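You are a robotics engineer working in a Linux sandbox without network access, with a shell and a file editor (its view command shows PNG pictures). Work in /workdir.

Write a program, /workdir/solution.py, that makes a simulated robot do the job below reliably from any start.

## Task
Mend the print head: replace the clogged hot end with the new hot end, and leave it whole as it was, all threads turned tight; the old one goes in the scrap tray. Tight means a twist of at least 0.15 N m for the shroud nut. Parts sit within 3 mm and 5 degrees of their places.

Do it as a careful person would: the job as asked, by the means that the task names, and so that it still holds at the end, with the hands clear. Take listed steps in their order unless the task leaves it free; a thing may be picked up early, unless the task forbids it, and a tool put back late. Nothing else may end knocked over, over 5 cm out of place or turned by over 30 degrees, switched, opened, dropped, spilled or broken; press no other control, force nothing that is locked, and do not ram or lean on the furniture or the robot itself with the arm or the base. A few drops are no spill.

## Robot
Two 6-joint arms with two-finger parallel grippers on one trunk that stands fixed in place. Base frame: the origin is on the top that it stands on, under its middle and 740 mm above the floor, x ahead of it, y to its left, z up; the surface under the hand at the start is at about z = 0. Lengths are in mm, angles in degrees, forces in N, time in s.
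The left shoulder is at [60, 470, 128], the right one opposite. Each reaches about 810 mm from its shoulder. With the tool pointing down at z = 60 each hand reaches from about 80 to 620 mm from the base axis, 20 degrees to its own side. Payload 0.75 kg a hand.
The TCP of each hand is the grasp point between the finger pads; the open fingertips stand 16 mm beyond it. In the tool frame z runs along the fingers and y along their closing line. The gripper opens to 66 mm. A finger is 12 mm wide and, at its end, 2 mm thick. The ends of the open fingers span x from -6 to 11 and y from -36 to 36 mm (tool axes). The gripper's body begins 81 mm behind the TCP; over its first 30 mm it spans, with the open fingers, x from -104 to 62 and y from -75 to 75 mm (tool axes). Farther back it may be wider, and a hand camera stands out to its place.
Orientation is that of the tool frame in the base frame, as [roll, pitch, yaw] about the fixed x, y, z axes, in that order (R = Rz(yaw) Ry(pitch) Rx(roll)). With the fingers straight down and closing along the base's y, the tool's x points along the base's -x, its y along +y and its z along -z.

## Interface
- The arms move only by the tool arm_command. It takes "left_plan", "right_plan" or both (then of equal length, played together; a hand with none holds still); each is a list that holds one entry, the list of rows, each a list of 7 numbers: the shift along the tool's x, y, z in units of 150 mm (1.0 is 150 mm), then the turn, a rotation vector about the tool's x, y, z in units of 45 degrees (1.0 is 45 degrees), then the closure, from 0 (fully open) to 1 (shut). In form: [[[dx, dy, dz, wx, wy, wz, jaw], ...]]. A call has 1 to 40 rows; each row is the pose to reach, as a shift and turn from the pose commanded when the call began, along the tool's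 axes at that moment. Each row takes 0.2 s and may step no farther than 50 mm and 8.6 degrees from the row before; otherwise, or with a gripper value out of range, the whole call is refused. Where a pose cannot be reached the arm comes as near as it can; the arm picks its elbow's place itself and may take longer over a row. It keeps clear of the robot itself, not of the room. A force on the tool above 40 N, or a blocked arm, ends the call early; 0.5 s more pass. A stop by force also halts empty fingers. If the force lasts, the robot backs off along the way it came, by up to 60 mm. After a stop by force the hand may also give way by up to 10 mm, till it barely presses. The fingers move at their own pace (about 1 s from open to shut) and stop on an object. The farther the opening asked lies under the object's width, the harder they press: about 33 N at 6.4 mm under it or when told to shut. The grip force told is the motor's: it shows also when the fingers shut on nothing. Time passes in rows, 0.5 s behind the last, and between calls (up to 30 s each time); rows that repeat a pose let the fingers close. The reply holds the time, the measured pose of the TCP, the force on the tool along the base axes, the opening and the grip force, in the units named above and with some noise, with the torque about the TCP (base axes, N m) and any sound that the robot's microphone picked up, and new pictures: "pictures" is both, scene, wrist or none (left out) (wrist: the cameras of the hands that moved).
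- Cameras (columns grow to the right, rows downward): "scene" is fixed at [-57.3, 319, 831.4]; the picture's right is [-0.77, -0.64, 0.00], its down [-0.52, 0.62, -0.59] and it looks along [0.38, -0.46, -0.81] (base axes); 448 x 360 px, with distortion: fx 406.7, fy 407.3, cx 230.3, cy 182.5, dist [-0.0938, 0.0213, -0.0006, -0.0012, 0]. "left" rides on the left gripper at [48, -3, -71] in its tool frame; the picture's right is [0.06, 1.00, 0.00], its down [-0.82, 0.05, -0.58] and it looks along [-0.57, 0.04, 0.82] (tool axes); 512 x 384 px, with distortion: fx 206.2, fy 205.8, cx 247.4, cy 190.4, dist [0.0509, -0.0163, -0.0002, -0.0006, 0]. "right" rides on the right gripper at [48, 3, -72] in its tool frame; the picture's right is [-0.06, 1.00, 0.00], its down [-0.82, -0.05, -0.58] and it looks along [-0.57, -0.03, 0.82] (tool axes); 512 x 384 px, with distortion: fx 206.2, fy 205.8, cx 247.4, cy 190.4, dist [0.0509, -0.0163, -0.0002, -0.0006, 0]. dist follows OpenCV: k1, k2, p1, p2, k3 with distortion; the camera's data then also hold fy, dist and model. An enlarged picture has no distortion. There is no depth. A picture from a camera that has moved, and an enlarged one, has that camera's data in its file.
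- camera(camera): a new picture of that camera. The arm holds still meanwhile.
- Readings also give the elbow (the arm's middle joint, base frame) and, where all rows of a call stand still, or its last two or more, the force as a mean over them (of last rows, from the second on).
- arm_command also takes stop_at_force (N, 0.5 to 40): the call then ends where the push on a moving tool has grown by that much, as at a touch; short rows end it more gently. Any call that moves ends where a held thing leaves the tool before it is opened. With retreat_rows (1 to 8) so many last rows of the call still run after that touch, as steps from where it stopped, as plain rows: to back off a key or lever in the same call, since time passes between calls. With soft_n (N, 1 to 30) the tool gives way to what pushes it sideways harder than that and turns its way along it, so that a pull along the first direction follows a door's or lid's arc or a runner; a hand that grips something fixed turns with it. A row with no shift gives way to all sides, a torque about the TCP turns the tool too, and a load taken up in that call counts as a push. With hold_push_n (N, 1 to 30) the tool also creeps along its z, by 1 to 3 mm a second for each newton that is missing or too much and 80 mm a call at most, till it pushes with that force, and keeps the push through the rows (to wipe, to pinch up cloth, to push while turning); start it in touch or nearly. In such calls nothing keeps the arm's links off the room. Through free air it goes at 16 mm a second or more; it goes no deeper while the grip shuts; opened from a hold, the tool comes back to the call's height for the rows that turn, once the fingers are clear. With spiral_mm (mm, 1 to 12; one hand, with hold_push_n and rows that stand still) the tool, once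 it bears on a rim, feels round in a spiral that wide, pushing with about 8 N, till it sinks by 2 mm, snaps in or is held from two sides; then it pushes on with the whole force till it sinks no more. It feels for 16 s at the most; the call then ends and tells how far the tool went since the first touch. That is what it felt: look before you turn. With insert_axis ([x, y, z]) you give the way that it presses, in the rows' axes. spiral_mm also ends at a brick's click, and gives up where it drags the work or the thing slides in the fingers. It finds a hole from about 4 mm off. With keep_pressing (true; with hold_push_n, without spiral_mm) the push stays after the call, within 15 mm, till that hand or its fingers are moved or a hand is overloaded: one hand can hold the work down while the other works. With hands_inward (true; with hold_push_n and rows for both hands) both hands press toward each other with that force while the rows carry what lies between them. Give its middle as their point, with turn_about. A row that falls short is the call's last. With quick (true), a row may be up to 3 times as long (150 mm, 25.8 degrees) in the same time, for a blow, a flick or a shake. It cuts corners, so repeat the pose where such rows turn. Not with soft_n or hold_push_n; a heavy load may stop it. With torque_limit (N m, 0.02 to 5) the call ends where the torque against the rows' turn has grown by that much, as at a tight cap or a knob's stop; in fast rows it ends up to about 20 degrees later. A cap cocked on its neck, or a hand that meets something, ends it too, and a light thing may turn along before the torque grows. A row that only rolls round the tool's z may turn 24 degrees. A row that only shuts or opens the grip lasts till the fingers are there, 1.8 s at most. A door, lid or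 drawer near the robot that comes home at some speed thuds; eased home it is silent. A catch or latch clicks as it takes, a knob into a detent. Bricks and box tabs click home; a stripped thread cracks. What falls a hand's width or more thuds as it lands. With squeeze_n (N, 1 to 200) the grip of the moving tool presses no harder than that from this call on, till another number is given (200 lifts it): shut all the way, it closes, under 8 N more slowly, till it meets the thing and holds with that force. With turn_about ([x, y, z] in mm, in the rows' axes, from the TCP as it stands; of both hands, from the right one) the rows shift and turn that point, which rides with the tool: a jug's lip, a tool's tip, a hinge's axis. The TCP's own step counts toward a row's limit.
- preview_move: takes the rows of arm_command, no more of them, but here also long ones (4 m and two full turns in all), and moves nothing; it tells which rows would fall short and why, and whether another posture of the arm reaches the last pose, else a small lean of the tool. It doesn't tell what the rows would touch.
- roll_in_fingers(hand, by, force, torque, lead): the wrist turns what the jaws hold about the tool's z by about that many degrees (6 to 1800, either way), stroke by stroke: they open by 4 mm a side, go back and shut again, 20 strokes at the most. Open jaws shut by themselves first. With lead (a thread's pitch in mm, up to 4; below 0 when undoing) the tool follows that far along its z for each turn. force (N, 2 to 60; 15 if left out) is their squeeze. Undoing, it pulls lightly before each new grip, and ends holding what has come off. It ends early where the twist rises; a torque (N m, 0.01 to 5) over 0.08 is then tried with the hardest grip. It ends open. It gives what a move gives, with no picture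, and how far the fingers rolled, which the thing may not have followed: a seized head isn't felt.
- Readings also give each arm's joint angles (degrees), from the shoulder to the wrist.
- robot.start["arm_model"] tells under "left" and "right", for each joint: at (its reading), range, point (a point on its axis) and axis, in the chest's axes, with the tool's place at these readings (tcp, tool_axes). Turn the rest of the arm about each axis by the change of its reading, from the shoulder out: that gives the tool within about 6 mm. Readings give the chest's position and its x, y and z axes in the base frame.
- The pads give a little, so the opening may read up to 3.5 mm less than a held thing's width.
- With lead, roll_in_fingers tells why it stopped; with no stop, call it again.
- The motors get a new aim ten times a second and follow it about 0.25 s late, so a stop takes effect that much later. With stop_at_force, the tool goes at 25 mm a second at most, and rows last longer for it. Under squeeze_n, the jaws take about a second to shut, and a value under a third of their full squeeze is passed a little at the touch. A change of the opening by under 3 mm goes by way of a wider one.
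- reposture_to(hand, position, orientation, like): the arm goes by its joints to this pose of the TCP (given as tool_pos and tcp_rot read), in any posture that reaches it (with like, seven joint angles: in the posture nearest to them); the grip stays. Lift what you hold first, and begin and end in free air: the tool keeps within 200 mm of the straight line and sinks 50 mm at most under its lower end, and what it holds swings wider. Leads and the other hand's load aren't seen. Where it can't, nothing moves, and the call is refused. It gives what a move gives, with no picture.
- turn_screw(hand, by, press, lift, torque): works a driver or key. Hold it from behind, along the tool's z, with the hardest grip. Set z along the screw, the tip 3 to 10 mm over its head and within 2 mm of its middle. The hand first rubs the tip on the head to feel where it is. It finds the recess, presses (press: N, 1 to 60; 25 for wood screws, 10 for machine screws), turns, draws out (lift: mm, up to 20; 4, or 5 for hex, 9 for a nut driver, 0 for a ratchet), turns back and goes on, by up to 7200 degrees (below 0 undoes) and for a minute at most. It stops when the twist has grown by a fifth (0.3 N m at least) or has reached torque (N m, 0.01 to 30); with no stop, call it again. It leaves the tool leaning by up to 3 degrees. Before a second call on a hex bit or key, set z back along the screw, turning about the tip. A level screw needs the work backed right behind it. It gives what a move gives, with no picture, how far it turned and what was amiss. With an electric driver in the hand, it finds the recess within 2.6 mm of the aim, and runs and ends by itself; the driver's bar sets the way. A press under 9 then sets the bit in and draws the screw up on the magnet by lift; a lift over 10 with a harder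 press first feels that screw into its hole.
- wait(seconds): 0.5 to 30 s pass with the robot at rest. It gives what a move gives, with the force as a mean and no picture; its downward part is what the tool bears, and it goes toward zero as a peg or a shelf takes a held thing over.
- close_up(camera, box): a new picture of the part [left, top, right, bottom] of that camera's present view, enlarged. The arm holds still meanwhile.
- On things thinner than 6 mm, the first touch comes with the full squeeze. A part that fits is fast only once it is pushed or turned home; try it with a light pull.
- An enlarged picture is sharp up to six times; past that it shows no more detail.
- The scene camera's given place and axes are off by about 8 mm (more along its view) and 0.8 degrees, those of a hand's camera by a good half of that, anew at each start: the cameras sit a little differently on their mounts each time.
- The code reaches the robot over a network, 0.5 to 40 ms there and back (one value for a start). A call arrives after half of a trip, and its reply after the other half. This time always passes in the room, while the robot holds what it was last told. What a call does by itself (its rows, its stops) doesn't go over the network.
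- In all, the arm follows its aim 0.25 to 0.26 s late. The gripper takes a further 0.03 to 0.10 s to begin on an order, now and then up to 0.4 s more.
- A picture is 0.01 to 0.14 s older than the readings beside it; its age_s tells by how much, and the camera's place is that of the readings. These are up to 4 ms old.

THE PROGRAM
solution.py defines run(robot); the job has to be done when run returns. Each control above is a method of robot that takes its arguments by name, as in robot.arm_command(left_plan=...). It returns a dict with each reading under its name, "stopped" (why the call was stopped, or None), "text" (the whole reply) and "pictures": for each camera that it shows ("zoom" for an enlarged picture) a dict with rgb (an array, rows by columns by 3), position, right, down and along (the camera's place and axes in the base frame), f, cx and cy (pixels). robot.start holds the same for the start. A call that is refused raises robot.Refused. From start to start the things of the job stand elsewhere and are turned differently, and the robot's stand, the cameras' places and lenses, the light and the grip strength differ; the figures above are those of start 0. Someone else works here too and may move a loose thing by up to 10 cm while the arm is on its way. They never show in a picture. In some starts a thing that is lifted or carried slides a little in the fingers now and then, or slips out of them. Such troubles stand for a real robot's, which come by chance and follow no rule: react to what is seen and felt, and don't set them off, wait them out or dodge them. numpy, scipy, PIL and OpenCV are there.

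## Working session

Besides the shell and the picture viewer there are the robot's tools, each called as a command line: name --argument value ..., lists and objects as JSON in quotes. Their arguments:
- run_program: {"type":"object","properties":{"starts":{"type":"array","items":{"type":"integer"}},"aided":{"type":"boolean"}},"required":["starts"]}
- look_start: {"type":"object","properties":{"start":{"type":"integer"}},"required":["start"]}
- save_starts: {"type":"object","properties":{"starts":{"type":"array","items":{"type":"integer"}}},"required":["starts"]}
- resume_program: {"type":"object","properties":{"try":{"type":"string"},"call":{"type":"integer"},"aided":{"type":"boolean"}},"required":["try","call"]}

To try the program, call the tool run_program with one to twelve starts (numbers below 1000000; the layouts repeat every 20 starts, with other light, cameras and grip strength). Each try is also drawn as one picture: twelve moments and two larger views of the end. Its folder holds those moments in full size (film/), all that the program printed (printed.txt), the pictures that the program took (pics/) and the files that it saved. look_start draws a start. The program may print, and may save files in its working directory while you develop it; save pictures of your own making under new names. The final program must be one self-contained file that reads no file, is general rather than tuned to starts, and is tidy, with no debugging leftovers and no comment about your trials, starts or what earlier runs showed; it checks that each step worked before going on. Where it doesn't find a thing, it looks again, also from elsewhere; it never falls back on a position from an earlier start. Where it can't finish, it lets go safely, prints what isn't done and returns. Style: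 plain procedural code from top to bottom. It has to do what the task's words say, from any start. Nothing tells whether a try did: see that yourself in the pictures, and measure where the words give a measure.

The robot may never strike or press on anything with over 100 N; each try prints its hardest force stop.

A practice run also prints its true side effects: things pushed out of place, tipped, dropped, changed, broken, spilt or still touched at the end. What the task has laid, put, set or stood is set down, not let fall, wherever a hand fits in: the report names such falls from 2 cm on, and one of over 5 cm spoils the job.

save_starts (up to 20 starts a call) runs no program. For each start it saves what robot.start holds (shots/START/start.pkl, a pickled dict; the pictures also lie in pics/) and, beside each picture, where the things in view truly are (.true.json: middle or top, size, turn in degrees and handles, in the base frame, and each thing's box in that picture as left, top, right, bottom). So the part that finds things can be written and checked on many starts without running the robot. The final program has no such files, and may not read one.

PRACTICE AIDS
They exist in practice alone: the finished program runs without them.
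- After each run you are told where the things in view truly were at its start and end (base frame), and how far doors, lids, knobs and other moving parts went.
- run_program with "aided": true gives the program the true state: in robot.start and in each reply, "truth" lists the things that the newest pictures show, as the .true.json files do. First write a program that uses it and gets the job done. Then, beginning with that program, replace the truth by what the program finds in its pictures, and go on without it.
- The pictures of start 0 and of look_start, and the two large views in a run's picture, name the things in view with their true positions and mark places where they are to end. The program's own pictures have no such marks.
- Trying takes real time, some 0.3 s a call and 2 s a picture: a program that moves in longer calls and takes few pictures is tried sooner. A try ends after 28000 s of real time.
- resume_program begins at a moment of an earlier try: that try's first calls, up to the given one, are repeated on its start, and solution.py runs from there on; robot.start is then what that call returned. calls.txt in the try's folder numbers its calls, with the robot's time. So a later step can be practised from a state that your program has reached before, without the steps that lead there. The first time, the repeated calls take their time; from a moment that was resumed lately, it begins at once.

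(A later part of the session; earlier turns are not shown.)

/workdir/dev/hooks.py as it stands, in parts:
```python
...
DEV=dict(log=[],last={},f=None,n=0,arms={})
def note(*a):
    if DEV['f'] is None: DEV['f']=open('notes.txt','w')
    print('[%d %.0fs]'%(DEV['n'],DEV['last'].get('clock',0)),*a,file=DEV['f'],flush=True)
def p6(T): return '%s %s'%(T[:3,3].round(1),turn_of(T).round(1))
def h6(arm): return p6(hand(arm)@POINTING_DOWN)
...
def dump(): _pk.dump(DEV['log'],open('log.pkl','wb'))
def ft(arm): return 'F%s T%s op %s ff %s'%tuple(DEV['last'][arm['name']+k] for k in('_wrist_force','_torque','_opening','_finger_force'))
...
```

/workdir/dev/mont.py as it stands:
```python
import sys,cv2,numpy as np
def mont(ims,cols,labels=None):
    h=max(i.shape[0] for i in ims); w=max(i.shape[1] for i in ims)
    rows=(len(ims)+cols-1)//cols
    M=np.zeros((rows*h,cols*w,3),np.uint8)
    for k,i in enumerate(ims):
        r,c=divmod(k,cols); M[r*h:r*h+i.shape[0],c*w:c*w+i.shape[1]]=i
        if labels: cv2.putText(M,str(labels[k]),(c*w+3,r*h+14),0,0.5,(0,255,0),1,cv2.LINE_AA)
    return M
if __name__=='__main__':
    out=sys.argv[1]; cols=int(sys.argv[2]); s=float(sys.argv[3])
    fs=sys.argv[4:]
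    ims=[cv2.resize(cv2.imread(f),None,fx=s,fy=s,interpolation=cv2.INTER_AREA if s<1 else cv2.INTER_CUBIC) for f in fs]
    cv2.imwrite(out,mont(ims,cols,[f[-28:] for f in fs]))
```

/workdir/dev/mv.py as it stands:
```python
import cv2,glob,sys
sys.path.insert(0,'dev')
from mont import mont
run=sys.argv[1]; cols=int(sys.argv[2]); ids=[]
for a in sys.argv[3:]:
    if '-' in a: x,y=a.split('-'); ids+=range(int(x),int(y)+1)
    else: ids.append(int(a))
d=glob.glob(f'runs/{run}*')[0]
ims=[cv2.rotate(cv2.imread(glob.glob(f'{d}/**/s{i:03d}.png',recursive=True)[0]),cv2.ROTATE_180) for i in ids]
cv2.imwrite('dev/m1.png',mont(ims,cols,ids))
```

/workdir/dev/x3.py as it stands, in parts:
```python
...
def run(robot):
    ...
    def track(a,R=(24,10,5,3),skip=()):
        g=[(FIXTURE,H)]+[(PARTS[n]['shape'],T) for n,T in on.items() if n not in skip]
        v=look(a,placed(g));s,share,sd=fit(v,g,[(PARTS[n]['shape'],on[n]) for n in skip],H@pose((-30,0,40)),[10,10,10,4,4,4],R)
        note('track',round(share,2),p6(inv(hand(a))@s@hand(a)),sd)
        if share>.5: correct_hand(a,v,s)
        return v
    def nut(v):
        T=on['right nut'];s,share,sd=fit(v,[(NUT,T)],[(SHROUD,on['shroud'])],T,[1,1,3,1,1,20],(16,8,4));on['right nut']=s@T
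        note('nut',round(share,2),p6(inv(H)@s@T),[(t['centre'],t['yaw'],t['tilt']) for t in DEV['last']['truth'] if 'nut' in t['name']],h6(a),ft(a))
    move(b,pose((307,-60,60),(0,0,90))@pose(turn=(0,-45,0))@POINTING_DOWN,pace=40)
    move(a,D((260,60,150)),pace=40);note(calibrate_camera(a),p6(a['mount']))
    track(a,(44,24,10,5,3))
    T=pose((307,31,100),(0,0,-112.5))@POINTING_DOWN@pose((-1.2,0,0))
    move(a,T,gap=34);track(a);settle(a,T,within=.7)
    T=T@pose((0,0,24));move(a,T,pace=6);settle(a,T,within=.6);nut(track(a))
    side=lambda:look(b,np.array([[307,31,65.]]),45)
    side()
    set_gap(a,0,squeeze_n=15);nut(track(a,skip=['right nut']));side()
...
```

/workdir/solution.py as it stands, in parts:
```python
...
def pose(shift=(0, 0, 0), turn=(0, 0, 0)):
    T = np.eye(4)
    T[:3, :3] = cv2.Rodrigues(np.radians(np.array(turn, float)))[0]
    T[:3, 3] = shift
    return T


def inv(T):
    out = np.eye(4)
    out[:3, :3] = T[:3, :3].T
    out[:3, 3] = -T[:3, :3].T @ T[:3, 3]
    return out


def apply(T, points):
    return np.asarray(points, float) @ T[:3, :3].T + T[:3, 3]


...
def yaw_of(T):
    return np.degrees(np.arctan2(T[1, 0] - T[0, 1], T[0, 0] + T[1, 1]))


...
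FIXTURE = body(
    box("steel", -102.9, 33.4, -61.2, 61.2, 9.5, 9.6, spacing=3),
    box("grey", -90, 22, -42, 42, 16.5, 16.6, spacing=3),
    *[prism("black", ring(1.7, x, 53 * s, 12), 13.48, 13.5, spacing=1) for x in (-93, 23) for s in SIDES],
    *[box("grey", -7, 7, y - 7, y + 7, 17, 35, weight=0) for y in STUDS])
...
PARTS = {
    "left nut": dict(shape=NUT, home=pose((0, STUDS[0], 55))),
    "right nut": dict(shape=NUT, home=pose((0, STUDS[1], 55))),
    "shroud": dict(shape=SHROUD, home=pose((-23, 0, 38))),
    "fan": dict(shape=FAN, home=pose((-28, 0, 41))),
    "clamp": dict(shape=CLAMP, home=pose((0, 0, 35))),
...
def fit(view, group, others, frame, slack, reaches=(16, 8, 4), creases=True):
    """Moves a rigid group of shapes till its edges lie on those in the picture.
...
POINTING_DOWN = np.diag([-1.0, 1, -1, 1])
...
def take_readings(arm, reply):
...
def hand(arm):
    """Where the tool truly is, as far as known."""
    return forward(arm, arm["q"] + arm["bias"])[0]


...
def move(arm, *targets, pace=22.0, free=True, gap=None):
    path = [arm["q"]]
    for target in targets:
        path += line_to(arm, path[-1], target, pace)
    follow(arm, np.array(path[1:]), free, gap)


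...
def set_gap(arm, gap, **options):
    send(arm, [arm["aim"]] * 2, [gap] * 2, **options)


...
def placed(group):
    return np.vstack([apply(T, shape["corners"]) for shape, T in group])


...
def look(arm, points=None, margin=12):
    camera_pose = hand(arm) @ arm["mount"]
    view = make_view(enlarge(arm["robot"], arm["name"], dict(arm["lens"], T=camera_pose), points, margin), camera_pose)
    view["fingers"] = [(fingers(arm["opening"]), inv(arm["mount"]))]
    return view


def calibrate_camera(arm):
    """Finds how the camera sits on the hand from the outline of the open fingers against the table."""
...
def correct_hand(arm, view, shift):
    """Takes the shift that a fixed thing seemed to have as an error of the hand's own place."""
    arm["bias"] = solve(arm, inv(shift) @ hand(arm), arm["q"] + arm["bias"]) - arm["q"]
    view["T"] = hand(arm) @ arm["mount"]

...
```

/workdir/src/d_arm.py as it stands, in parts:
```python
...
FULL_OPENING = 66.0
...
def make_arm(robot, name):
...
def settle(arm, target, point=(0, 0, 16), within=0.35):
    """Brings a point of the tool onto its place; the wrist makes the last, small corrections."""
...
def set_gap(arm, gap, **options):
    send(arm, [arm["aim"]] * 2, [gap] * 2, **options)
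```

View /workdir/runs/008_start0/film.png

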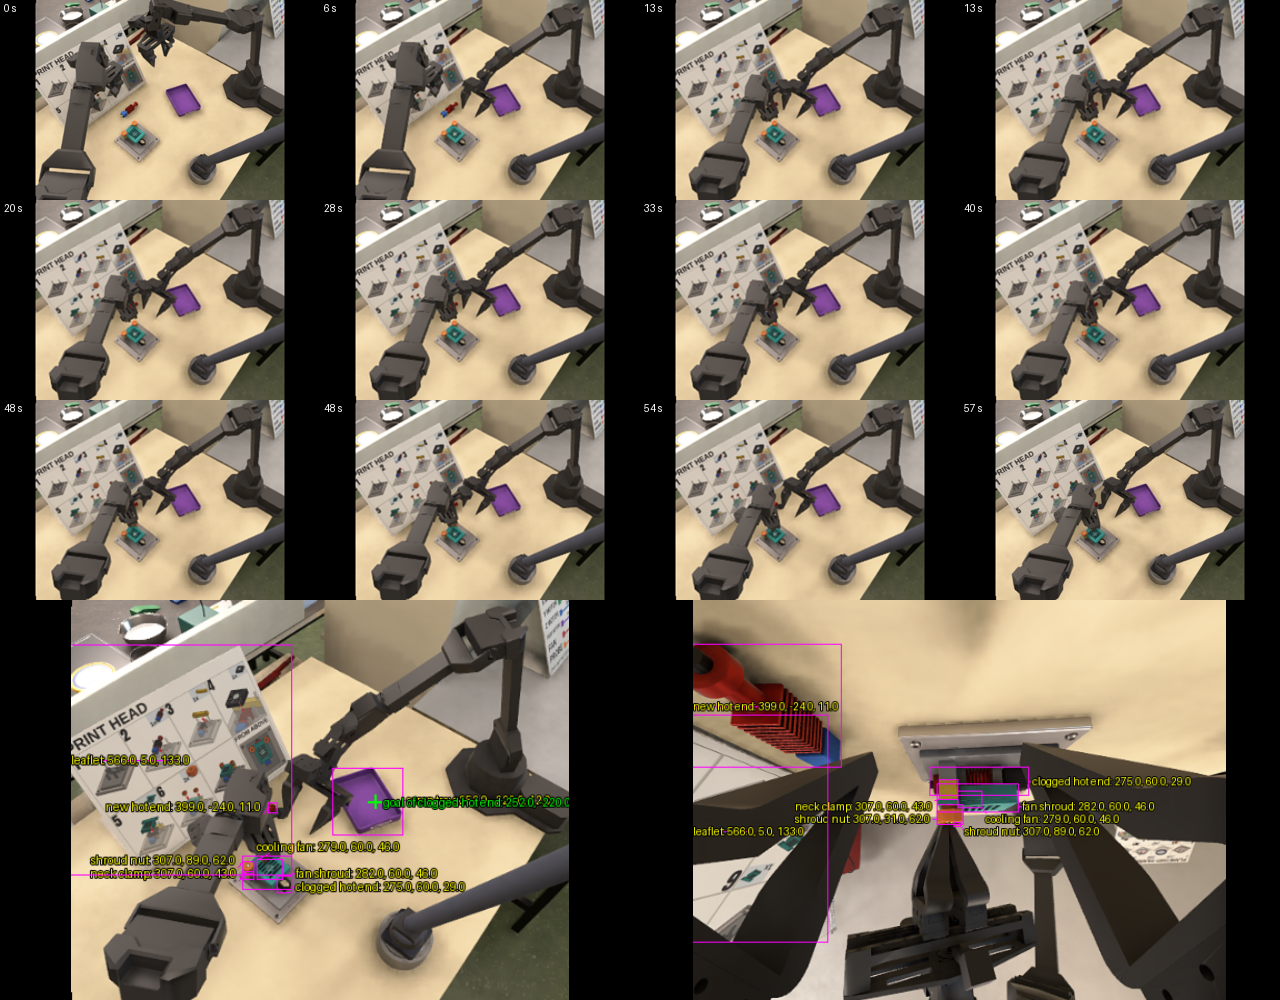

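```bash
cd /workdir; sed -i 's/pose((307,-60,60),(0,0,90))/pose((330,-150,85),(0,0,90))/' dev/x3.py; cat src/[a-y]_*.py dev/hooks.py dev/x3.py > solution.py
```

```text
(no output)
```

run_program --starts '[0]' --aided true

```text
start 0: the program ran to its end; ended at 199 s after 29 calls; force stops 0; side effects: none; picture: runs/009_start0/film.png
truly, at the start (base frame, mm): new hot end middle [399.0, -24.0, 11.0], turned 178.0 degrees; neck clamp middle [307.0, 60.0, 43.0], turned -90.0 degrees; cooling fan middle [279.0, 60.0, 46.0], turned -90.0 degrees; fan shroud middle [282.0, 60.0, 46.0], turned -90.0 degrees; shroud nut middle [307.0, 89.0, 62.0], turned -90.0 degrees; shroud nut middle [307.0, 31.0, 62.0], turned -90.0 degrees; clogged hot end middle [275.0, 60.0, 29.0], turned -90.0 degrees; scrap top [252.0, -220.0, 4.0], turned -117.0 degrees; scrap tray middle [252.0, -220.0, 12.0], turned -117.0 degrees; leaflet middle [566.0, 5.0, 133.0], turned -94.0 degrees
truly, at the end (base frame, mm): new hot end middle [399.0, -24.0, 11.0], turned 178.0 degrees; neck clamp middle [307.0, 60.0, 43.0], turned -90.0 degrees; cooling fan middle [279.0, 60.0, 46.0], turned -90.0 degrees; fan shroud middle [282.0, 60.0, 46.0], turned -90.0 degrees; shroud nut middle [307.0, 89.0, 62.0], turned -90.0 degrees; shroud nut middle [307.0, 31.0, 64.0], turned -35.0 degrees; clogged hot end middle [275.0, 60.0, 29.0], turned -90.0 degrees; scrap top [252.0, -220.0, 4.0], turned -117.0 degrees; scrap tray middle [252.0, -220.0, 12.0], turned -117.0 degrees; leaflet middle [566.0, 5.0, 133.0], turned -94.0 degrees
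```

```bash
cd /workdir; grep -v -e ^right -e ^chest -e elbow -e tcp_rot -e ^left_wrist $(ls -d runs/* | tail -1)/notes.txt; python3 dev/mv.py 009 4 3-8 11 12
```

```text
[3 8s] 0.9922090808422092 [ 48.8  -4.4 -72.4] [-27.9 -26.5  83. ]
[4 8s] track 0.91 [-3.2  6.5 -0.1] [-1.3  1.4  1.2] [0.07 0.05 0.15 0.09 0.12 0.06]
[6 13s] track 0.92 [-2.  -0.8 -0.2] [-0.4 -0.4  0. ] [0.04 0.04 0.1  0.07 0.06 0.05]
[13 22s] track 0.9 [-0.2 -0.2  0.1] [ 0.1  0.  -0.1] [0.04 0.04 0.1  0.09 0.06 0.06]
[13 22s] nut 0.93 [ -0.  -29.1  54.6] [ 0.1 -0.1 -0.2] [([307.0, 89.0, 62.0], -90.0, 0), ([307.0, 31.0, 62.0], -90.0, 0)] [307.3  29.9  75.7] [  -0.1   -0.3 -112.4] F[0.3, -1.3, 0.3] T[0.16, 0.05, -0.01] op 33.9 ff 0.0
[16 23s] track 0.89 [-0.   0.1 -0.4] [-0.   0.   0.1] [0.05 0.04 0.12 0.09 0.06 0.06]
[16 23s] nut 0.92 [  0.  -28.9  54.4] [0.5 0.1 0.1] [([307.0, 89.0, 62.0], -90.0, 0), ([307.0, 31.0, 62.0], -90.0, 0)] [306.8  30.2  75.4] [  -0.2    0.  -112.5] F[-0.7, 1.9, 0.1] T[0.01, -0.08, 0.02] op 21.0 ff 12.1
[18 25s] [307.5  30.3  75.5] [ -0.2  -0.1 -67.8] F[-1.2, 3.0, -0.5] T[0.0, -0.08, -0.02] op 20.7 ff 15.8 clock: 25.3
left_tool_pos: [309.0, 35.9, 75.9]
[19 27s] [307.9  30.7  75.6] [  0.   -0.  -22.8] F[-0.4, 1.5, -0.3] T[0.07, -0.08, -0.03] op 20.7 ff 15.8 clock: 26.6
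left_tool_pos: [309.4, 36.3, 76.0]
[20 28s] [308.   31.3  75.8] [ 0.1 -0.  22. ] F[-0.4, 2.0, 2.6] T[0.01, -0.1, -0.06] op 21.0 ff 16.5 clock: 27.7
left_tool_pos: [309.5, 36.9, 76.2]
[21 29s] [307.6  31.8  75.8] [ 0.3  0.1 67.1] F[-0.9, 4.0, 2.1] T[0.08, -0.08, -0.06] op 20.7 ff 16.3 clock: 28.9
left_tool_pos: [309.1, 37.4, 76.3]
[22 29s] track 0.9 [-0.1 -0.1  0.1] [-0.5 -0.4  0.1] [0.07 0.08 0.12 0.12 0.09 0.07]
[22 29s] nut 0.93 [  0.  -29.   55.1] [ 0.1  0.4 -8.8] [([307.0, 89.0, 62.0], -90.0, 0), ([307.0, 31.0, 62.0], 82.0, 0)] [307.4  31.7  76. ] [-0.4  0.1 67.2] F[-0.9, 4.0, 2.1] T[0.08, -0.08, -0.06] op 20.7 ff 16.3
[24 114s] clock: 114.1
left_tool_pos: [307.9, 36.3, 72.4]
left_mean force: [-0.84, 1.14, -0.3]
left_torque: [-0.1, -0.1, 0.01]
left_opening: 66.0
left_finger_force: 0.0
left_joint angles: [59.9, 32.4, 0.0, 72.4, 0.8, 75.5, 109.4]
fingers rolled: -286.0
strokes: 4
[25 114s] track 0.89 [ 0.4  0.  -0.3] [ 0.2  0.2 -0.2] [0.05 0.09 0.11 0.15 0.08 0.09]
[25 114s] nut 0.94 [ -0.1 -28.7  55.5] [0.  0.6 4.5] [([307.0, 89.0, 62.0], -90.0, 0), ([307.0, 31.0, 63.0], 7.0, 0)] [306.4  31.   71.9] [-1.3 -0.2 50.8] F[-0.3, 1.4, -0.5] T[-0.1, -0.1, 0.01] op 66.0 ff 0.0
[27 199s] clock: 199.2
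left_tool_pos: [309.4, 38.5, 76.4]
left_mean force: [-0.39, 0.5, -0.32]
left_torque: [0.12, 0.02, 0.02]
left_opening: 66.0
left_finger_force: 0.0
left_joint angles: [59.6, 32.5, 0.0, 71.7, 1.1, 77.0, 110.4]
fingers rolled: -275.0
strokes: 5
[28 199s] track 0.89 [-0.1 -0.3 -0.1] [ 0.1 -0.1  0. ] [0.05 0.08 0.11 0.15 0.08 0.08]
[28 199s] nut 0.97 [  0.1 -28.6  56.1] [ 0.1  0.8 10. ] [([307.0, 89.0, 62.0], -90.0, 0), ([307.0, 31.0, 64.0], -35.0, 0)] [307.7  33.2  75.7] [-0.6  0.1 52.2] F[0.0, 0.0, 0.7] T[0.12, 0.02, 0.02] op 66.0 ff 0.0
```

View /workdir/dev/m1.png

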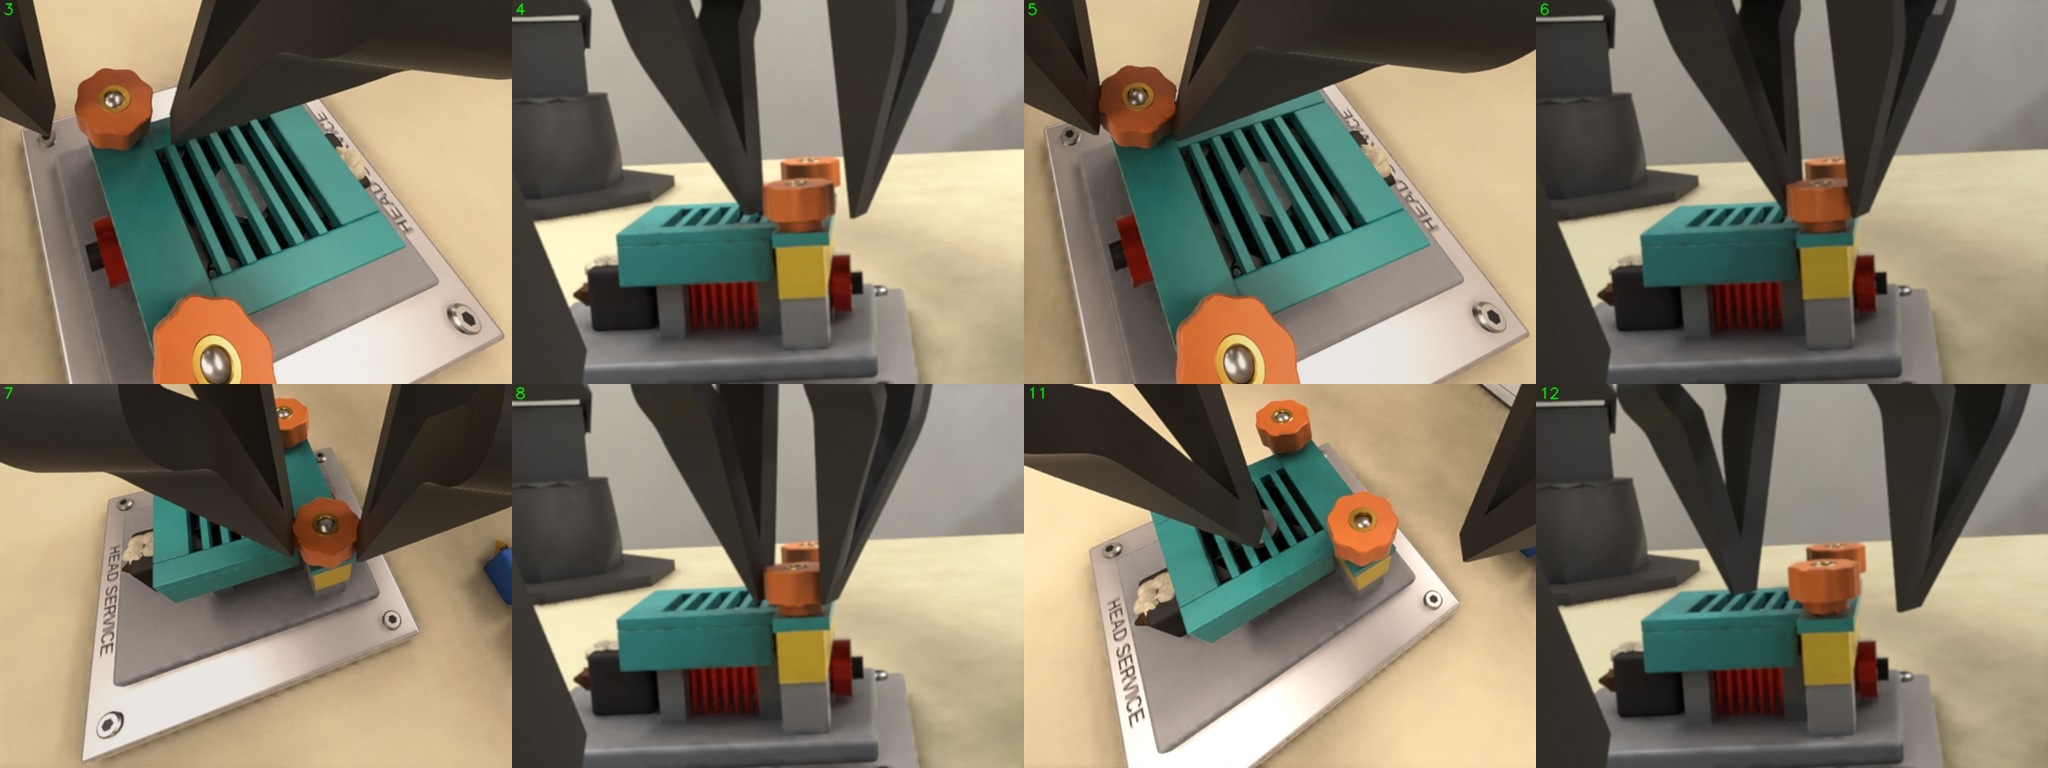

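```bash
cd /workdir; python3 - <<'E'
s=open('dev/x3.py').read()
s=s[:s.index("    side()\n")]+'''
    def roll(by,pre,gap,rate=24,**o):
        n=int(abs(by)/rate)+1
        rows=[[0,0,0,0,0,0,1-gap/66]]*pre+[[0,0,0,0,0,-by*(j+1)/n/45,1-gap/66] for j in range(n)]
        t=DEV['last']['clock'];r=robot.arm_command(left_plan=[rows],**o);take_readings(a,r);a['aim']=a['aim']+[0,0,0,0,0,by];a['gap']=gap
        note('roll',by,len(rows),round(r['clock']-t,1),h6(a),a['q'][5].round(1),ft(a))
    roll(-90,0,32,squeeze_n=15)
    for k in range(24):
        set_gap(a,0);z0=hand(a)[2,3]
        roll(315,0,0,rate=24 if k==0 else 45 if k<3 else 70,quick=k>0)
        v=track(a,skip=['right nut']);nut(v);zn=on['right nut'][2,3]
        if zn>57:
            here=hand(a);move(a,pose((0,0,5))@here,pace=3,free=False);note('pull',hand(a)[2,3]-here[2,3],ft(a))
            nut(track(a,skip=['right nut']))
            if on['right nut'][2,3]-zn>2: break
        T=pose((307,31,zn+21.4),(0,0,yaw_of(hand(a)@POINTING_DOWN)))@POINTING_DOWN@pose((-.8,0,0))
        move(a,T,free=False,gap=32)
        roll(-315,0,32,rate=24 if k==0 else 45 if k<3 else 70,quick=k>0)
    side()
    move(a,pose((0,0,10))@hand(a),pace=5);side();track(a,skip=['right nut'])
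'''
open('dev/x4.py','w').write(s)
E
cat src/[a-y]_*.py dev/hooks.py dev/x4.py > solution.py
```

```text
(no output)
```

run_program --starts '[0]' --aided true

```text
start 0: the program ran to its end; ended at 38 s after 24 calls; force stops 0; side effects: ph nut1 is still touched; picture: runs/010_start0/film.png
truly, at the start (base frame, mm): new hot end middle [399.0, -24.0, 11.0], turned 178.0 degrees; neck clamp middle [307.0, 60.0, 43.0], turned -90.0 degrees; cooling fan middle [279.0, 60.0, 46.0], turned -90.0 degrees; fan shroud middle [282.0, 60.0, 46.0], turned -90.0 degrees; shroud nut middle [307.0, 89.0, 62.0], turned -90.0 degrees; shroud nut middle [307.0, 31.0, 62.0], turned -90.0 degrees; clogged hot end middle [275.0, 60.0, 29.0], turned -90.0 degrees; scrap top [252.0, -220.0, 4.0], turned -117.0 degrees; scrap tray middle [252.0, -220.0, 12.0], turned -117.0 degrees; leaflet middle [566.0, 5.0, 133.0], turned -94.0 degrees
truly, at the end (base frame, mm): new hot end middle [399.0, -24.0, 11.0], turned 178.0 degrees; neck clamp middle [307.0, 60.0, 43.0], turned -90.0 degrees; cooling fan middle [279.0, 60.0, 46.0], turned -90.0 degrees; fan shroud middle [282.0, 60.0, 46.0], turned -90.0 degrees; shroud nut middle [307.0, 89.0, 62.0], turned -90.0 degrees; shroud nut middle [307.0, 31.0, 63.0], turned -147.0 degrees; clogged hot end middle [275.0, 60.0, 29.0], turned -90.0 degrees; scrap top [252.0, -220.0, 4.0], turned -117.0 degrees; scrap tray middle [252.0, -220.0, 12.0], turned -117.0 degrees; leaflet middle [566.0, 5.0, 133.0], turned -94.0 degrees
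^^^^^^^^^^^^^^^^^^^^^^^^^^^^
  File "solution.py", line 592, in roll
    t=DEV['last']['clock'];r=robot.arm_command(left_plan=[rows],**o);take_readings(a,r);a['aim']=a['aim']+[0,0,0,0,0,by];a['gap']=gap
                             ~~~~~~~~~~~~~~~~~^^^^^^^^^^^^^^^^^^^^^^
  File "solution.py", line 548, in f
    r=getattr(s.r,n)(**k); DEV['n']+=1
           ~~~~~~~~~~~~^^
Refused: row 1 steps farther than a row can; nothing moved
```

```bash
cd /workdir; grep -v track $(ls -d runs/* | tail -1)/notes.txt | sed 's/(\[307.0, 89.0, 62.0\], -90.0, 0), //' | cut -c1-170 | awk 'NR<22 || /pull|Err|STOP|SOUND/'; grep nut $(ls -d runs/* | tail -1)/notes.txt | tail -4
```

```text
[3 8s] 0.99928188480831 [ 48.8  -4.4 -72.4] [-27.9 -26.5  83. ]
[16 25s] nut 0.92 [ -0.  -29.1  54.5] [ 0.3 -0.1 -0.2] [([307.0, 31.0, 62.0], -90.0, 0)] [306.8  30.3  75.7] [   0.1    0.1 -112.4] F[-3.0, 2.2, -0.8] T[-0.1, -0.1, 0.03]
[17 27s] roll -90 4 1.5 [307.9  30.4  75.2] [ -0.3  -0.1 157.7] -143.7 F[-0.9, 0.6, -0.7] T[-0.06, -0.08, -0.01] op 31.5 ff 0.2
[19 32s] roll 315 14 3.3 [307.5  30.4  75.7] [ -0.1  -0.1 112.1] 170.7 F[-0.4, 1.7, 0.4] T[-0.08, 0.02, 0.0] op 21.0 ff 12.5
[20 32s] nut 0.93 [  0.2 -29.1  55.6] [ -0.1   0.1 -10.7] [([307.0, 31.0, 63.0], -144.0, 0)] [307.4  30.2  75.6] [ -0.6  -0.1 112.2] F[-0.4, 1.7, 0.4] T[-0.08, 0.02, 0.0]
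[22 36s] roll -315 14 3.3 [307.6  32.9  76.2] [  0.   -0.4 156.9] -144.9 F[0.3, -0.7, 0.2] T[0.01, 0.05, -0.02] op 31.8 ff 0.0
[23 38s] Traceback (most recent call last):
  File "solution.py", line 562, in run
    try: fn(Spy(robot))
         ~~^^^^^^^^^^^^
  File "solution.py", line 597, in run
    roll(315,0,0,rate=24 if k==0 else 45 if k<3 else 70,quick=k>0)
    ~~~~^^^^^^^^^^^^^^^^^^^^^^^^^^^^^^^^^^^^^^^^^^^^^^^^^^^^^^^^^^
  File "solution.py", line 592, in roll
    t=DEV['last']['clock'];r=robot.arm_command(left_plan=[rows],**o);take_readings(a,r);a['aim']=a['aim']+[0,0,0,0,0,by];a['gap']=gap
                             ~~~~~~~~~~~~~~~~~^^^^^^^^^^^^^^^^^^^^^^
  File "solution.py", line 548, in f
    r=getattr(s.r,n)(**k); DEV['n']+=1
           ~~~~~~~~~~~~^^
[16 25s] nut 0.92 [ -0.  -29.1  54.5] [ 0.3 -0.1 -0.2] [([307.0, 89.0, 62.0], -90.0, 0), ([307.0, 31.0, 62.0], -90.0, 0)] [306.8  30.3  75.7] [   0.1    0.1 -112.4] F[-3.0, 2.2, -0.8] T[-0.1, -0.1, 0.03] op 33.9 ff 0.0
[20 32s] nut 0.93 [  0.2 -29.1  55.6] [ -0.1   0.1 -10.7] [([307.0, 89.0, 62.0], -90.0, 0), ([307.0, 31.0, 63.0], -144.0, 0)] [307.4  30.2  75.6] [ -0.6  -0.1 112.2] F[-0.4, 1.7, 0.4] T[-0.08, 0.02, 0.0] op 21.0 ff 12.5
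```

```bash
cd /workdir; sed -i 's/,rate=24 if k==0 else 45 if k<3 else 70,quick=k>0//; s/if zn>57/if zn>58/' dev/x4.py; cat src/[a-y]_*.py dev/hooks.py dev/x4.py > solution.py
```

```text
(no output)
```

run_program --starts '[0]' --aided true

```text
start 0: the program ran to its end; ended at 91 s after 55 calls; force stops 0; side effects: ph nut1 is still touched; picture: runs/011_start0/film.png
truly, at the start (base frame, mm): new hot end middle [399.0, -24.0, 11.0], turned 178.0 degrees; neck clamp middle [307.0, 60.0, 43.0], turned -90.0 degrees; cooling fan middle [279.0, 60.0, 46.0], turned -90.0 degrees; fan shroud middle [282.0, 60.0, 46.0], turned -90.0 degrees; shroud nut middle [307.0, 89.0, 62.0], turned -90.0 degrees; shroud nut middle [307.0, 31.0, 62.0], turned -90.0 degrees; clogged hot end middle [275.0, 60.0, 29.0], turned -90.0 degrees; scrap top [252.0, -220.0, 4.0], turned -117.0 degrees; scrap tray middle [252.0, -220.0, 12.0], turned -117.0 degrees; leaflet middle [566.0, 5.0, 133.0], turned -94.0 degrees
truly, at the end (base frame, mm): new hot end middle [399.0, -24.0, 11.0], turned 178.0 degrees; neck clamp middle [307.0, 60.0, 43.0], turned -90.0 degrees; cooling fan middle [279.0, 60.0, 46.0], turned -90.0 degrees; fan shroud middle [282.0, 60.0, 46.0], turned -90.0 degrees; shroud nut middle [307.0, 89.0, 62.0], turned -90.0 degrees; shroud nut middle [308.0, 31.0, 79.0], turned -63.0 degrees; clogged hot end middle [275.0, 60.0, 29.0], turned -90.0 degrees; scrap top [252.0, -220.0, 4.0], turned -117.0 degrees; scrap tray middle [252.0, -220.0, 12.0], turned -117.0 degrees; leaflet middle [566.0, 5.0, 133.0], turned -94.0 degrees
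```

```bash
cd /workdir; grep -v -e track -e roll $(ls -d runs/* | tail -1)/notes.txt | sed 's/(\[307.0, 89.0, 62.0\], -90.0, 0), //' | cut -c1-140 | tail -22;  ls $(ls -d runs/* | tail -1)/s*.png | wc -l
```

```text
[3 8s] 0.9832532815464995 [ 48.8  -4.4 -72.4] [-27.9 -26.5  83. ]
[11 19s] nut 0.93 [ -0.  -29.1  54.5] [ 0.2 -0.1 -0.4] [([307.0, 31.0, 62.0], -90.0, 0)] [306.7  30.6  75.6] [   0.3    0.2 -112.6] F[-0.1, 
[15 25s] nut 0.92 [  0.2 -29.1  55.4] [-0.2 -0.1 -9.8] [([307.0, 31.0, 63.0], -144.0, 0)] [307.1  30.8  75.8] [ -0.4  -0.2 111.9] F[-0.3, 0.
[20 35s] nut 0.94 [  0.2 -29.2  56.1] [ -0.7  -0.3 -12.6] [([307.0, 31.0, 63.0], 168.0, 0)] [307.   31.2  77.3] [ -0.4   0.  110.8] F[-1.3, 
[25 45s] nut 0.95 [  0.1 -29.4  57.1] [ -1.2   0.1 -14.8] [([307.0, 31.0, 64.0], 121.0, 0)] [306.9  31.5  78.2] [ -0.3  -0.1 110.1] F[-1.2, 
[30 54s] nut 0.95 [  0.  -29.4  57.7] [ -1.5   0.3 -16.2] [([307.0, 31.0, 65.0], 74.0, 0)] [306.9  31.6  79.5] [ -0.2  -0.1 109.4] F[-0.6, -
[35 64s] nut 0.95 [  0.  -29.6  58.5] [ -1.7   0.6 -17.2] [([307.0, 31.0, 65.0], 28.0, 0)] [307.   31.3  80. ] [ -0.3  -0.  108.6] F[-0.6, 0
[36 66s] pull 0.49207801874649704 F[2.6, -4.4, -2.8] T[0.06, 0.14, 0.01] op 21.0 ff 13.0
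[37 66s] nut 0.96 [ -0.1 -29.6  58.5] [ -2.1   0.6 -16.8] [([307.0, 31.0, 65.0], 28.0, 0)] [306.8  31.6  80.7] [ -0.2  -0.2 108.5] F[2.6, -4
[42 76s] nut 0.93 [  0.  -29.7  59.2] [ -2.2   0.5 -17.2] [([307.0, 31.0, 66.0], -18.0, 0)] [307.   31.3  79.8] [ -0.2  -0.1 107.8] F[-1.5, 
[43 77s] pull 1.480056024321243 F[1.3, -2.9, -5.4] T[0.18, -0.02, 0.01] op 21.0 ff 12.5
[44 77s] nut 0.94 [ -0.1 -29.7  59.4] [ -2.5   0.6 -16.8] [([307.0, 31.0, 66.0], -17.0, 0)] [306.8  31.8  81. ] [  0.   -0.2 107.9] F[1.3, -
[49 87s] nut 0.93 [  0.2 -29.9  60. ] [ -2.5   0.3 -17.5] [([307.0, 31.0, 67.0], -63.0, 0)] [307.   31.4  81. ] [ -0.3  -0.  107.3] F[-1.2, 
[50 88s] pull 4.095826305618374 F[2.8, -5.2, 1.7] T[0.14, 0.13, -0.01] op 21.0 ff 12.9
[51 88s] nut 0.92 [  0.5 -30.   63.7] [ -2.5   0.2 -18.1] [([308.0, 31.0, 71.0], -63.0, 0)] [307.5  30.9  85.1] [ -0.2  -0.2 107.5] F[2.8, -
17
```

```bash
cd /workdir; python3 dev/mv.py 011 3 14-16
```

```text
(no output)
```

View /workdir/dev/m1.png

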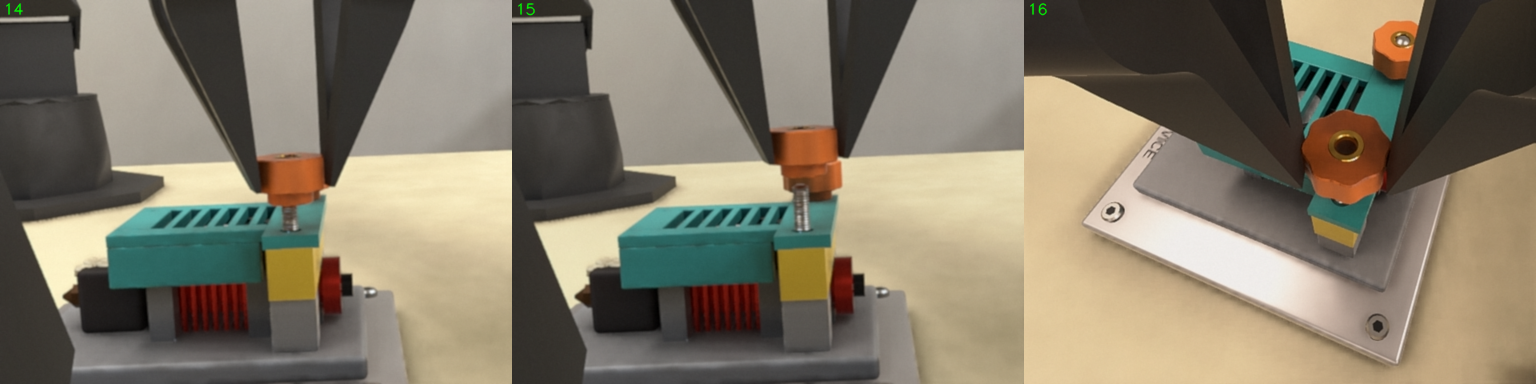

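```bash
cd /workdir; cat >> src/d_arm.py <<'E'


def roll(arm, angle, gap, rate=24, **options):
    """Sets the opening, then turns the tool about its own axis, anticlockwise as seen from above."""
    count, jaw = int(abs(angle) / rate) + 1, 1 - gap / FULL_OPENING
    rows = [[0, 0, 0, 0, 0, float(-angle * k / count / 45), jaw] for k in range(count + 1)]
    reply = arm["robot"].arm_command(**{arm["name"] + "_plan": [rows]}, **options)
    take_readings(arm, reply)
    arm["aim"], arm["gap"] = arm["aim"].copy(), gap
    arm["aim"][5] = arm["q"][5] if reply["stopped"] else arm["aim"][5] + angle * roll_sense(arm)
    return reply["stopped"]


def roll_sense(arm):
    """1 if the last joint counts anticlockwise with the tool pointing down, else -1."""
    return -np.sign(arm["axes"][5] @ arm["tool"][:3, 2])
E
sed -i 's/send(arm, \[arm\["aim"\]\] \* 2, \[gap\] \* 2, \*\*options)/send(arm, [arm["aim"]], [gap], **options)/' src/d_arm.py
cat >> dev/hooks.py <<'E'
def checkpoint(tag,state):
    def strip(x):
        if isinstance(x,dict): return {k:strip(v) for k,v in x.items() if k not in('robot','shape','rgb')}
        if isinstance(x,list): return [strip(v) for v in x]
        return x
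    note('CHECKPOINT',tag);_pk.dump((DEV['n'],strip(state)),open('ck_%s.pkl'%tag.replace(' ','_'),'wb'))
def tr(n): return [(t['centre'],t['yaw'],t['tilt']) for t in DEV['last'].get('truth') or [] if n in t['name'] and 'centre' in t]
E
cat > dev/x5.py <<'E'
@guarded
def run(robot):
    a=make_arm(robot,'left');b=make_arm(robot,'right')
    D=lambda p,y=0:pose(p,(0,0,y))@POINTING_DOWN
    U=lambda z:pose((0,0,z))
    H=pose((307,60,0))
    on={n:H@p['home'] for n,p in PARTS.items()}
    def track(tag,R=(24,10,5,3),skip=(),extra=[]):
        g=[(FIXTURE,H)]+[(PARTS[n]['shape'],T) for n,T in on.items() if n not in skip]
        v=look(a,placed(g+extra));s,share,sd=fit(v,g,[(PARTS[n]['shape'],on[n]) for n in skip]+extra,H@pose((-30,0,40)),[10,10,10,4,4,4] if R[0]>30 else [2,2,2,1,1,1],R)
        note('track',tag,len(DEV['log'])-1,round(share,2),p6(inv(hand(a))@s@hand(a)),sd)
        if share>.5: correct_hand(a,v,s)
        DEV['log'][-1].update(tag=tag,T=v['T'],mount=a['mount'],on=dict(on))
        return v
    def shot(tag,pts,m=12):
        v=look(a,pts,m);DEV['log'][-1].update(tag=tag,T=v['T'],mount=a['mount'],on=dict(on));note('shot',tag,len(DEV['log'])-1)
    move(b,pose((330,-150,85),(0,0,90))@pose(turn=(0,-45,0))@POINTING_DOWN,pace=40)
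    move(a,D((260,60,150)),pace=40);note(calibrate_camera(a),p6(a['mount']))
    track('first',(44,24,10,5,3))
    set_gap(a,66,squeeze_n=20)
    for n,way,tips,off,gap,lift,spot in [('right nut',-202.5,4.5,.8,32,25,(320,180)),('left nut',-202.5,4.5,.8,32,25,(320,240)),('shroud',-180,4,3.5,66,42,(150,240)),('fan',-180,1,3.5,54,40,(240,250)),('clamp',-90,7,3.5,26,45,(230,170)),('clogged hot end',-180,8,3.5,32,62,(130,150))]:
        G=pose((0,0,tips+16),(0,0,way))@POINTING_DOWN@pose((-off,0,0));T=on[n]@G
        hov=max(24,100-T[2,3])
        if n in('fan','clogged hot end'):
            for y in(60,-30,-110):
                move(a,D((282,60,105),y)@pose((10,0,0)),gap=66);track('stage '+n);shot('stage '+n,apply(H,[(-50,-35,40),(10,35,60),(-50,35,40),(10,-35,60),(-80,0,30)]),3)
        move(a,U(hov)@T,gap=gap);track('hover '+n);settle(a,U(hov-8)@T,within=1)
        move(a,T,pace=6);settle(a,T,within=.7)
        if 'nut' in n:
            for k in range(9):
                roll(a,315,0)
                if k>=6:
                    here=hand(a);move(a,U(6)@here,pace=3,free=False);note('pull',hand(a)[2,3]-here[2,3],ft(a))
                    if hand(a)[2,3]-here[2,3]>3.5: break
                roll(a,-315,32);note('back',h6(a));settle(a,U(.7*k+.7)@T,within=1)
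            G=pose((0,0,tips+16),(0,0,way+315))@POINTING_DOWN@pose((-off,0,0));T=on[n]@G
        else: set_gap(a,0)
        P0=on.pop(n)
        note('grip',n,h6(a),ft(a))
        move(a,U(lift)@T,pace=5);held=[(PARTS[n]['shape'],hand(a)@inv(G))];track('held '+n,extra=held);shot('held '+n,placed(held));note(h6(a),ft(a),tr(n.split()[-1]))
        S=pose((*spot,0))@pose(turn=(0,0,-90*(n=='clamp')))@G
        move(a,U(lift+P0[2,3])@S,U(12)@S);move(a,U(-3)@S,pace=4,free=False);note('down',h6(a),ft(a))
        set_gap(a,gap);move(a,U(30)@S,pace=10);set_gap(a,66)
        g=[(PARTS[n]['shape'],S@inv(G))];shot('laid '+n,placed(g));note(tr(n.split()[-1]))
        if n!='right nut':
            y=yaw_of(S@POINTING_DOWN)
            for dy in((-70,) if 'nut' in n else (70,150)):
                move(a,D((*spot,55),y+dy)@pose((10,0,0)));shot('laid '+n,placed(g))
        T=hand(a);T[2,3]=105;move(a,T)
    for y in(-30,-110,-180):
        move(a,D((282,60,105),y)@pose((10,0,0)),gap=66);track('stage empty');shot('stage empty',apply(H,[(-50,-35,20),(10,35,60),(-50,35,20),(10,-35,60)]),3)
    look(b,apply(H,[(-50,0,20),(10,0,70)]))
    p=[t for t in robot.start['truth'] if t['name']=='new hot end'][0]
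    for y in(-180,-90,0):
        move(a,D((p['centre'][0]-10,p['centre'][1]+10,105),y));shot('new',np.array([p['centre']]),50)
    checkpoint('end',dict(a=a,b=b))
E
cat src/[a-y]_*.py dev/hooks.py dev/x5.py > solution.py
```

```text
(no output)
```

run_program --starts '[0,31]' --aided true

```text
start 0: the program ran to its end; ended at 383 s after 203 calls; force stops 0; side effects: none; picture: runs/012_start0/film.png
truly, at the start (base frame, mm): new hot end middle [399.0, -24.0, 11.0], turned 178.0 degrees; neck clamp middle [307.0, 60.0, 43.0], turned -90.0 degrees; cooling fan middle [279.0, 60.0, 46.0], turned -90.0 degrees; fan shroud middle [282.0, 60.0, 46.0], turned -90.0 degrees; shroud nut middle [307.0, 89.0, 62.0], turned -90.0 degrees; shroud nut middle [307.0, 31.0, 62.0], turned -90.0 degrees; clogged hot end middle [275.0, 60.0, 29.0], turned -90.0 degrees; scrap top [252.0, -220.0, 4.0], turned -117.0 degrees; scrap tray middle [252.0, -220.0, 12.0], turned -117.0 degrees; leaflet middle [566.0, 5.0, 133.0], turned -94.0 degrees
truly, at the end (base frame, mm): new hot end middle [399.0, -24.0, 11.0], turned 178.0 degrees; neck clamp middle [227.0, 169.0, 8.0], turned 180.0 degrees; cooling fan middle [239.0, 249.0, 5.0], turned -90.0 degrees; fan shroud middle [146.0, 238.0, 9.0], turned -90.0 degrees; shroud nut middle [318.0, 240.0, 7.0], turned -56.0 degrees; shroud nut middle [318.0, 181.0, 7.0], turned -54.0 degrees; clogged hot end middle [126.0, 151.0, 11.0], turned -90.0 degrees; scrap top [252.0, -220.0, 4.0], turned -117.0 degrees; scrap tray middle [252.0, -220.0, 12.0], turned -117.0 degrees; leaflet middle [566.0, 5.0, 133.0], turned -94.0 degrees

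start 31: the program ran to its end; ended at 392 s after 207 calls; force stops 0; side effects: none; picture: runs/012_start31/film.png
truly, at the start (base frame, mm): new hot end middle [381.0, -15.0, 11.0], turned -19.0 degrees; neck clamp middle [307.0, 60.0, 43.0], turned -90.0 degrees; cooling fan middle [279.0, 60.0, 46.0], turned -90.0 degrees; fan shroud middle [282.0, 60.0, 46.0], turned -90.0 degrees; shroud nut middle [307.0, 89.0, 62.0], turned -90.0 degrees; shroud nut middle [307.0, 31.0, 62.0], turned -90.0 degrees; clogged hot end middle [275.0, 60.0, 29.0], turned -90.0 degrees; scrap top [356.0, -286.0, 4.0], turned -103.0 degrees; scrap tray middle [356.0, -286.0, 12.0], turned -103.0 degrees; leaflet middle [527.0, 73.0, 133.0], turned -92.0 degrees
truly, at the end (base frame, mm): new hot end middle [381.0, -15.0, 11.0], turned -19.0 degrees; neck clamp middle [229.0, 172.0, 8.0], turned 180.0 degrees; cooling fan middle [239.0, 250.0, 5.0], turned -90.0 degrees; fan shroud middle [151.0, 241.0, 9.0], turned -90.0 degrees; shroud nut middle [319.0, 238.0, 7.0], turned -53.0 degrees; shroud nut middle [320.0, 180.0, 7.0], turned -54.0 degrees; clogged hot end middle [128.0, 155.0, 11.0], turned -90.0 degrees; scrap tray middle [356.0, -286.0, 12.0], turned -103.0 degrees; leaflet middle [527.0, 73.0, 133.0], turned -92.0 degrees
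```

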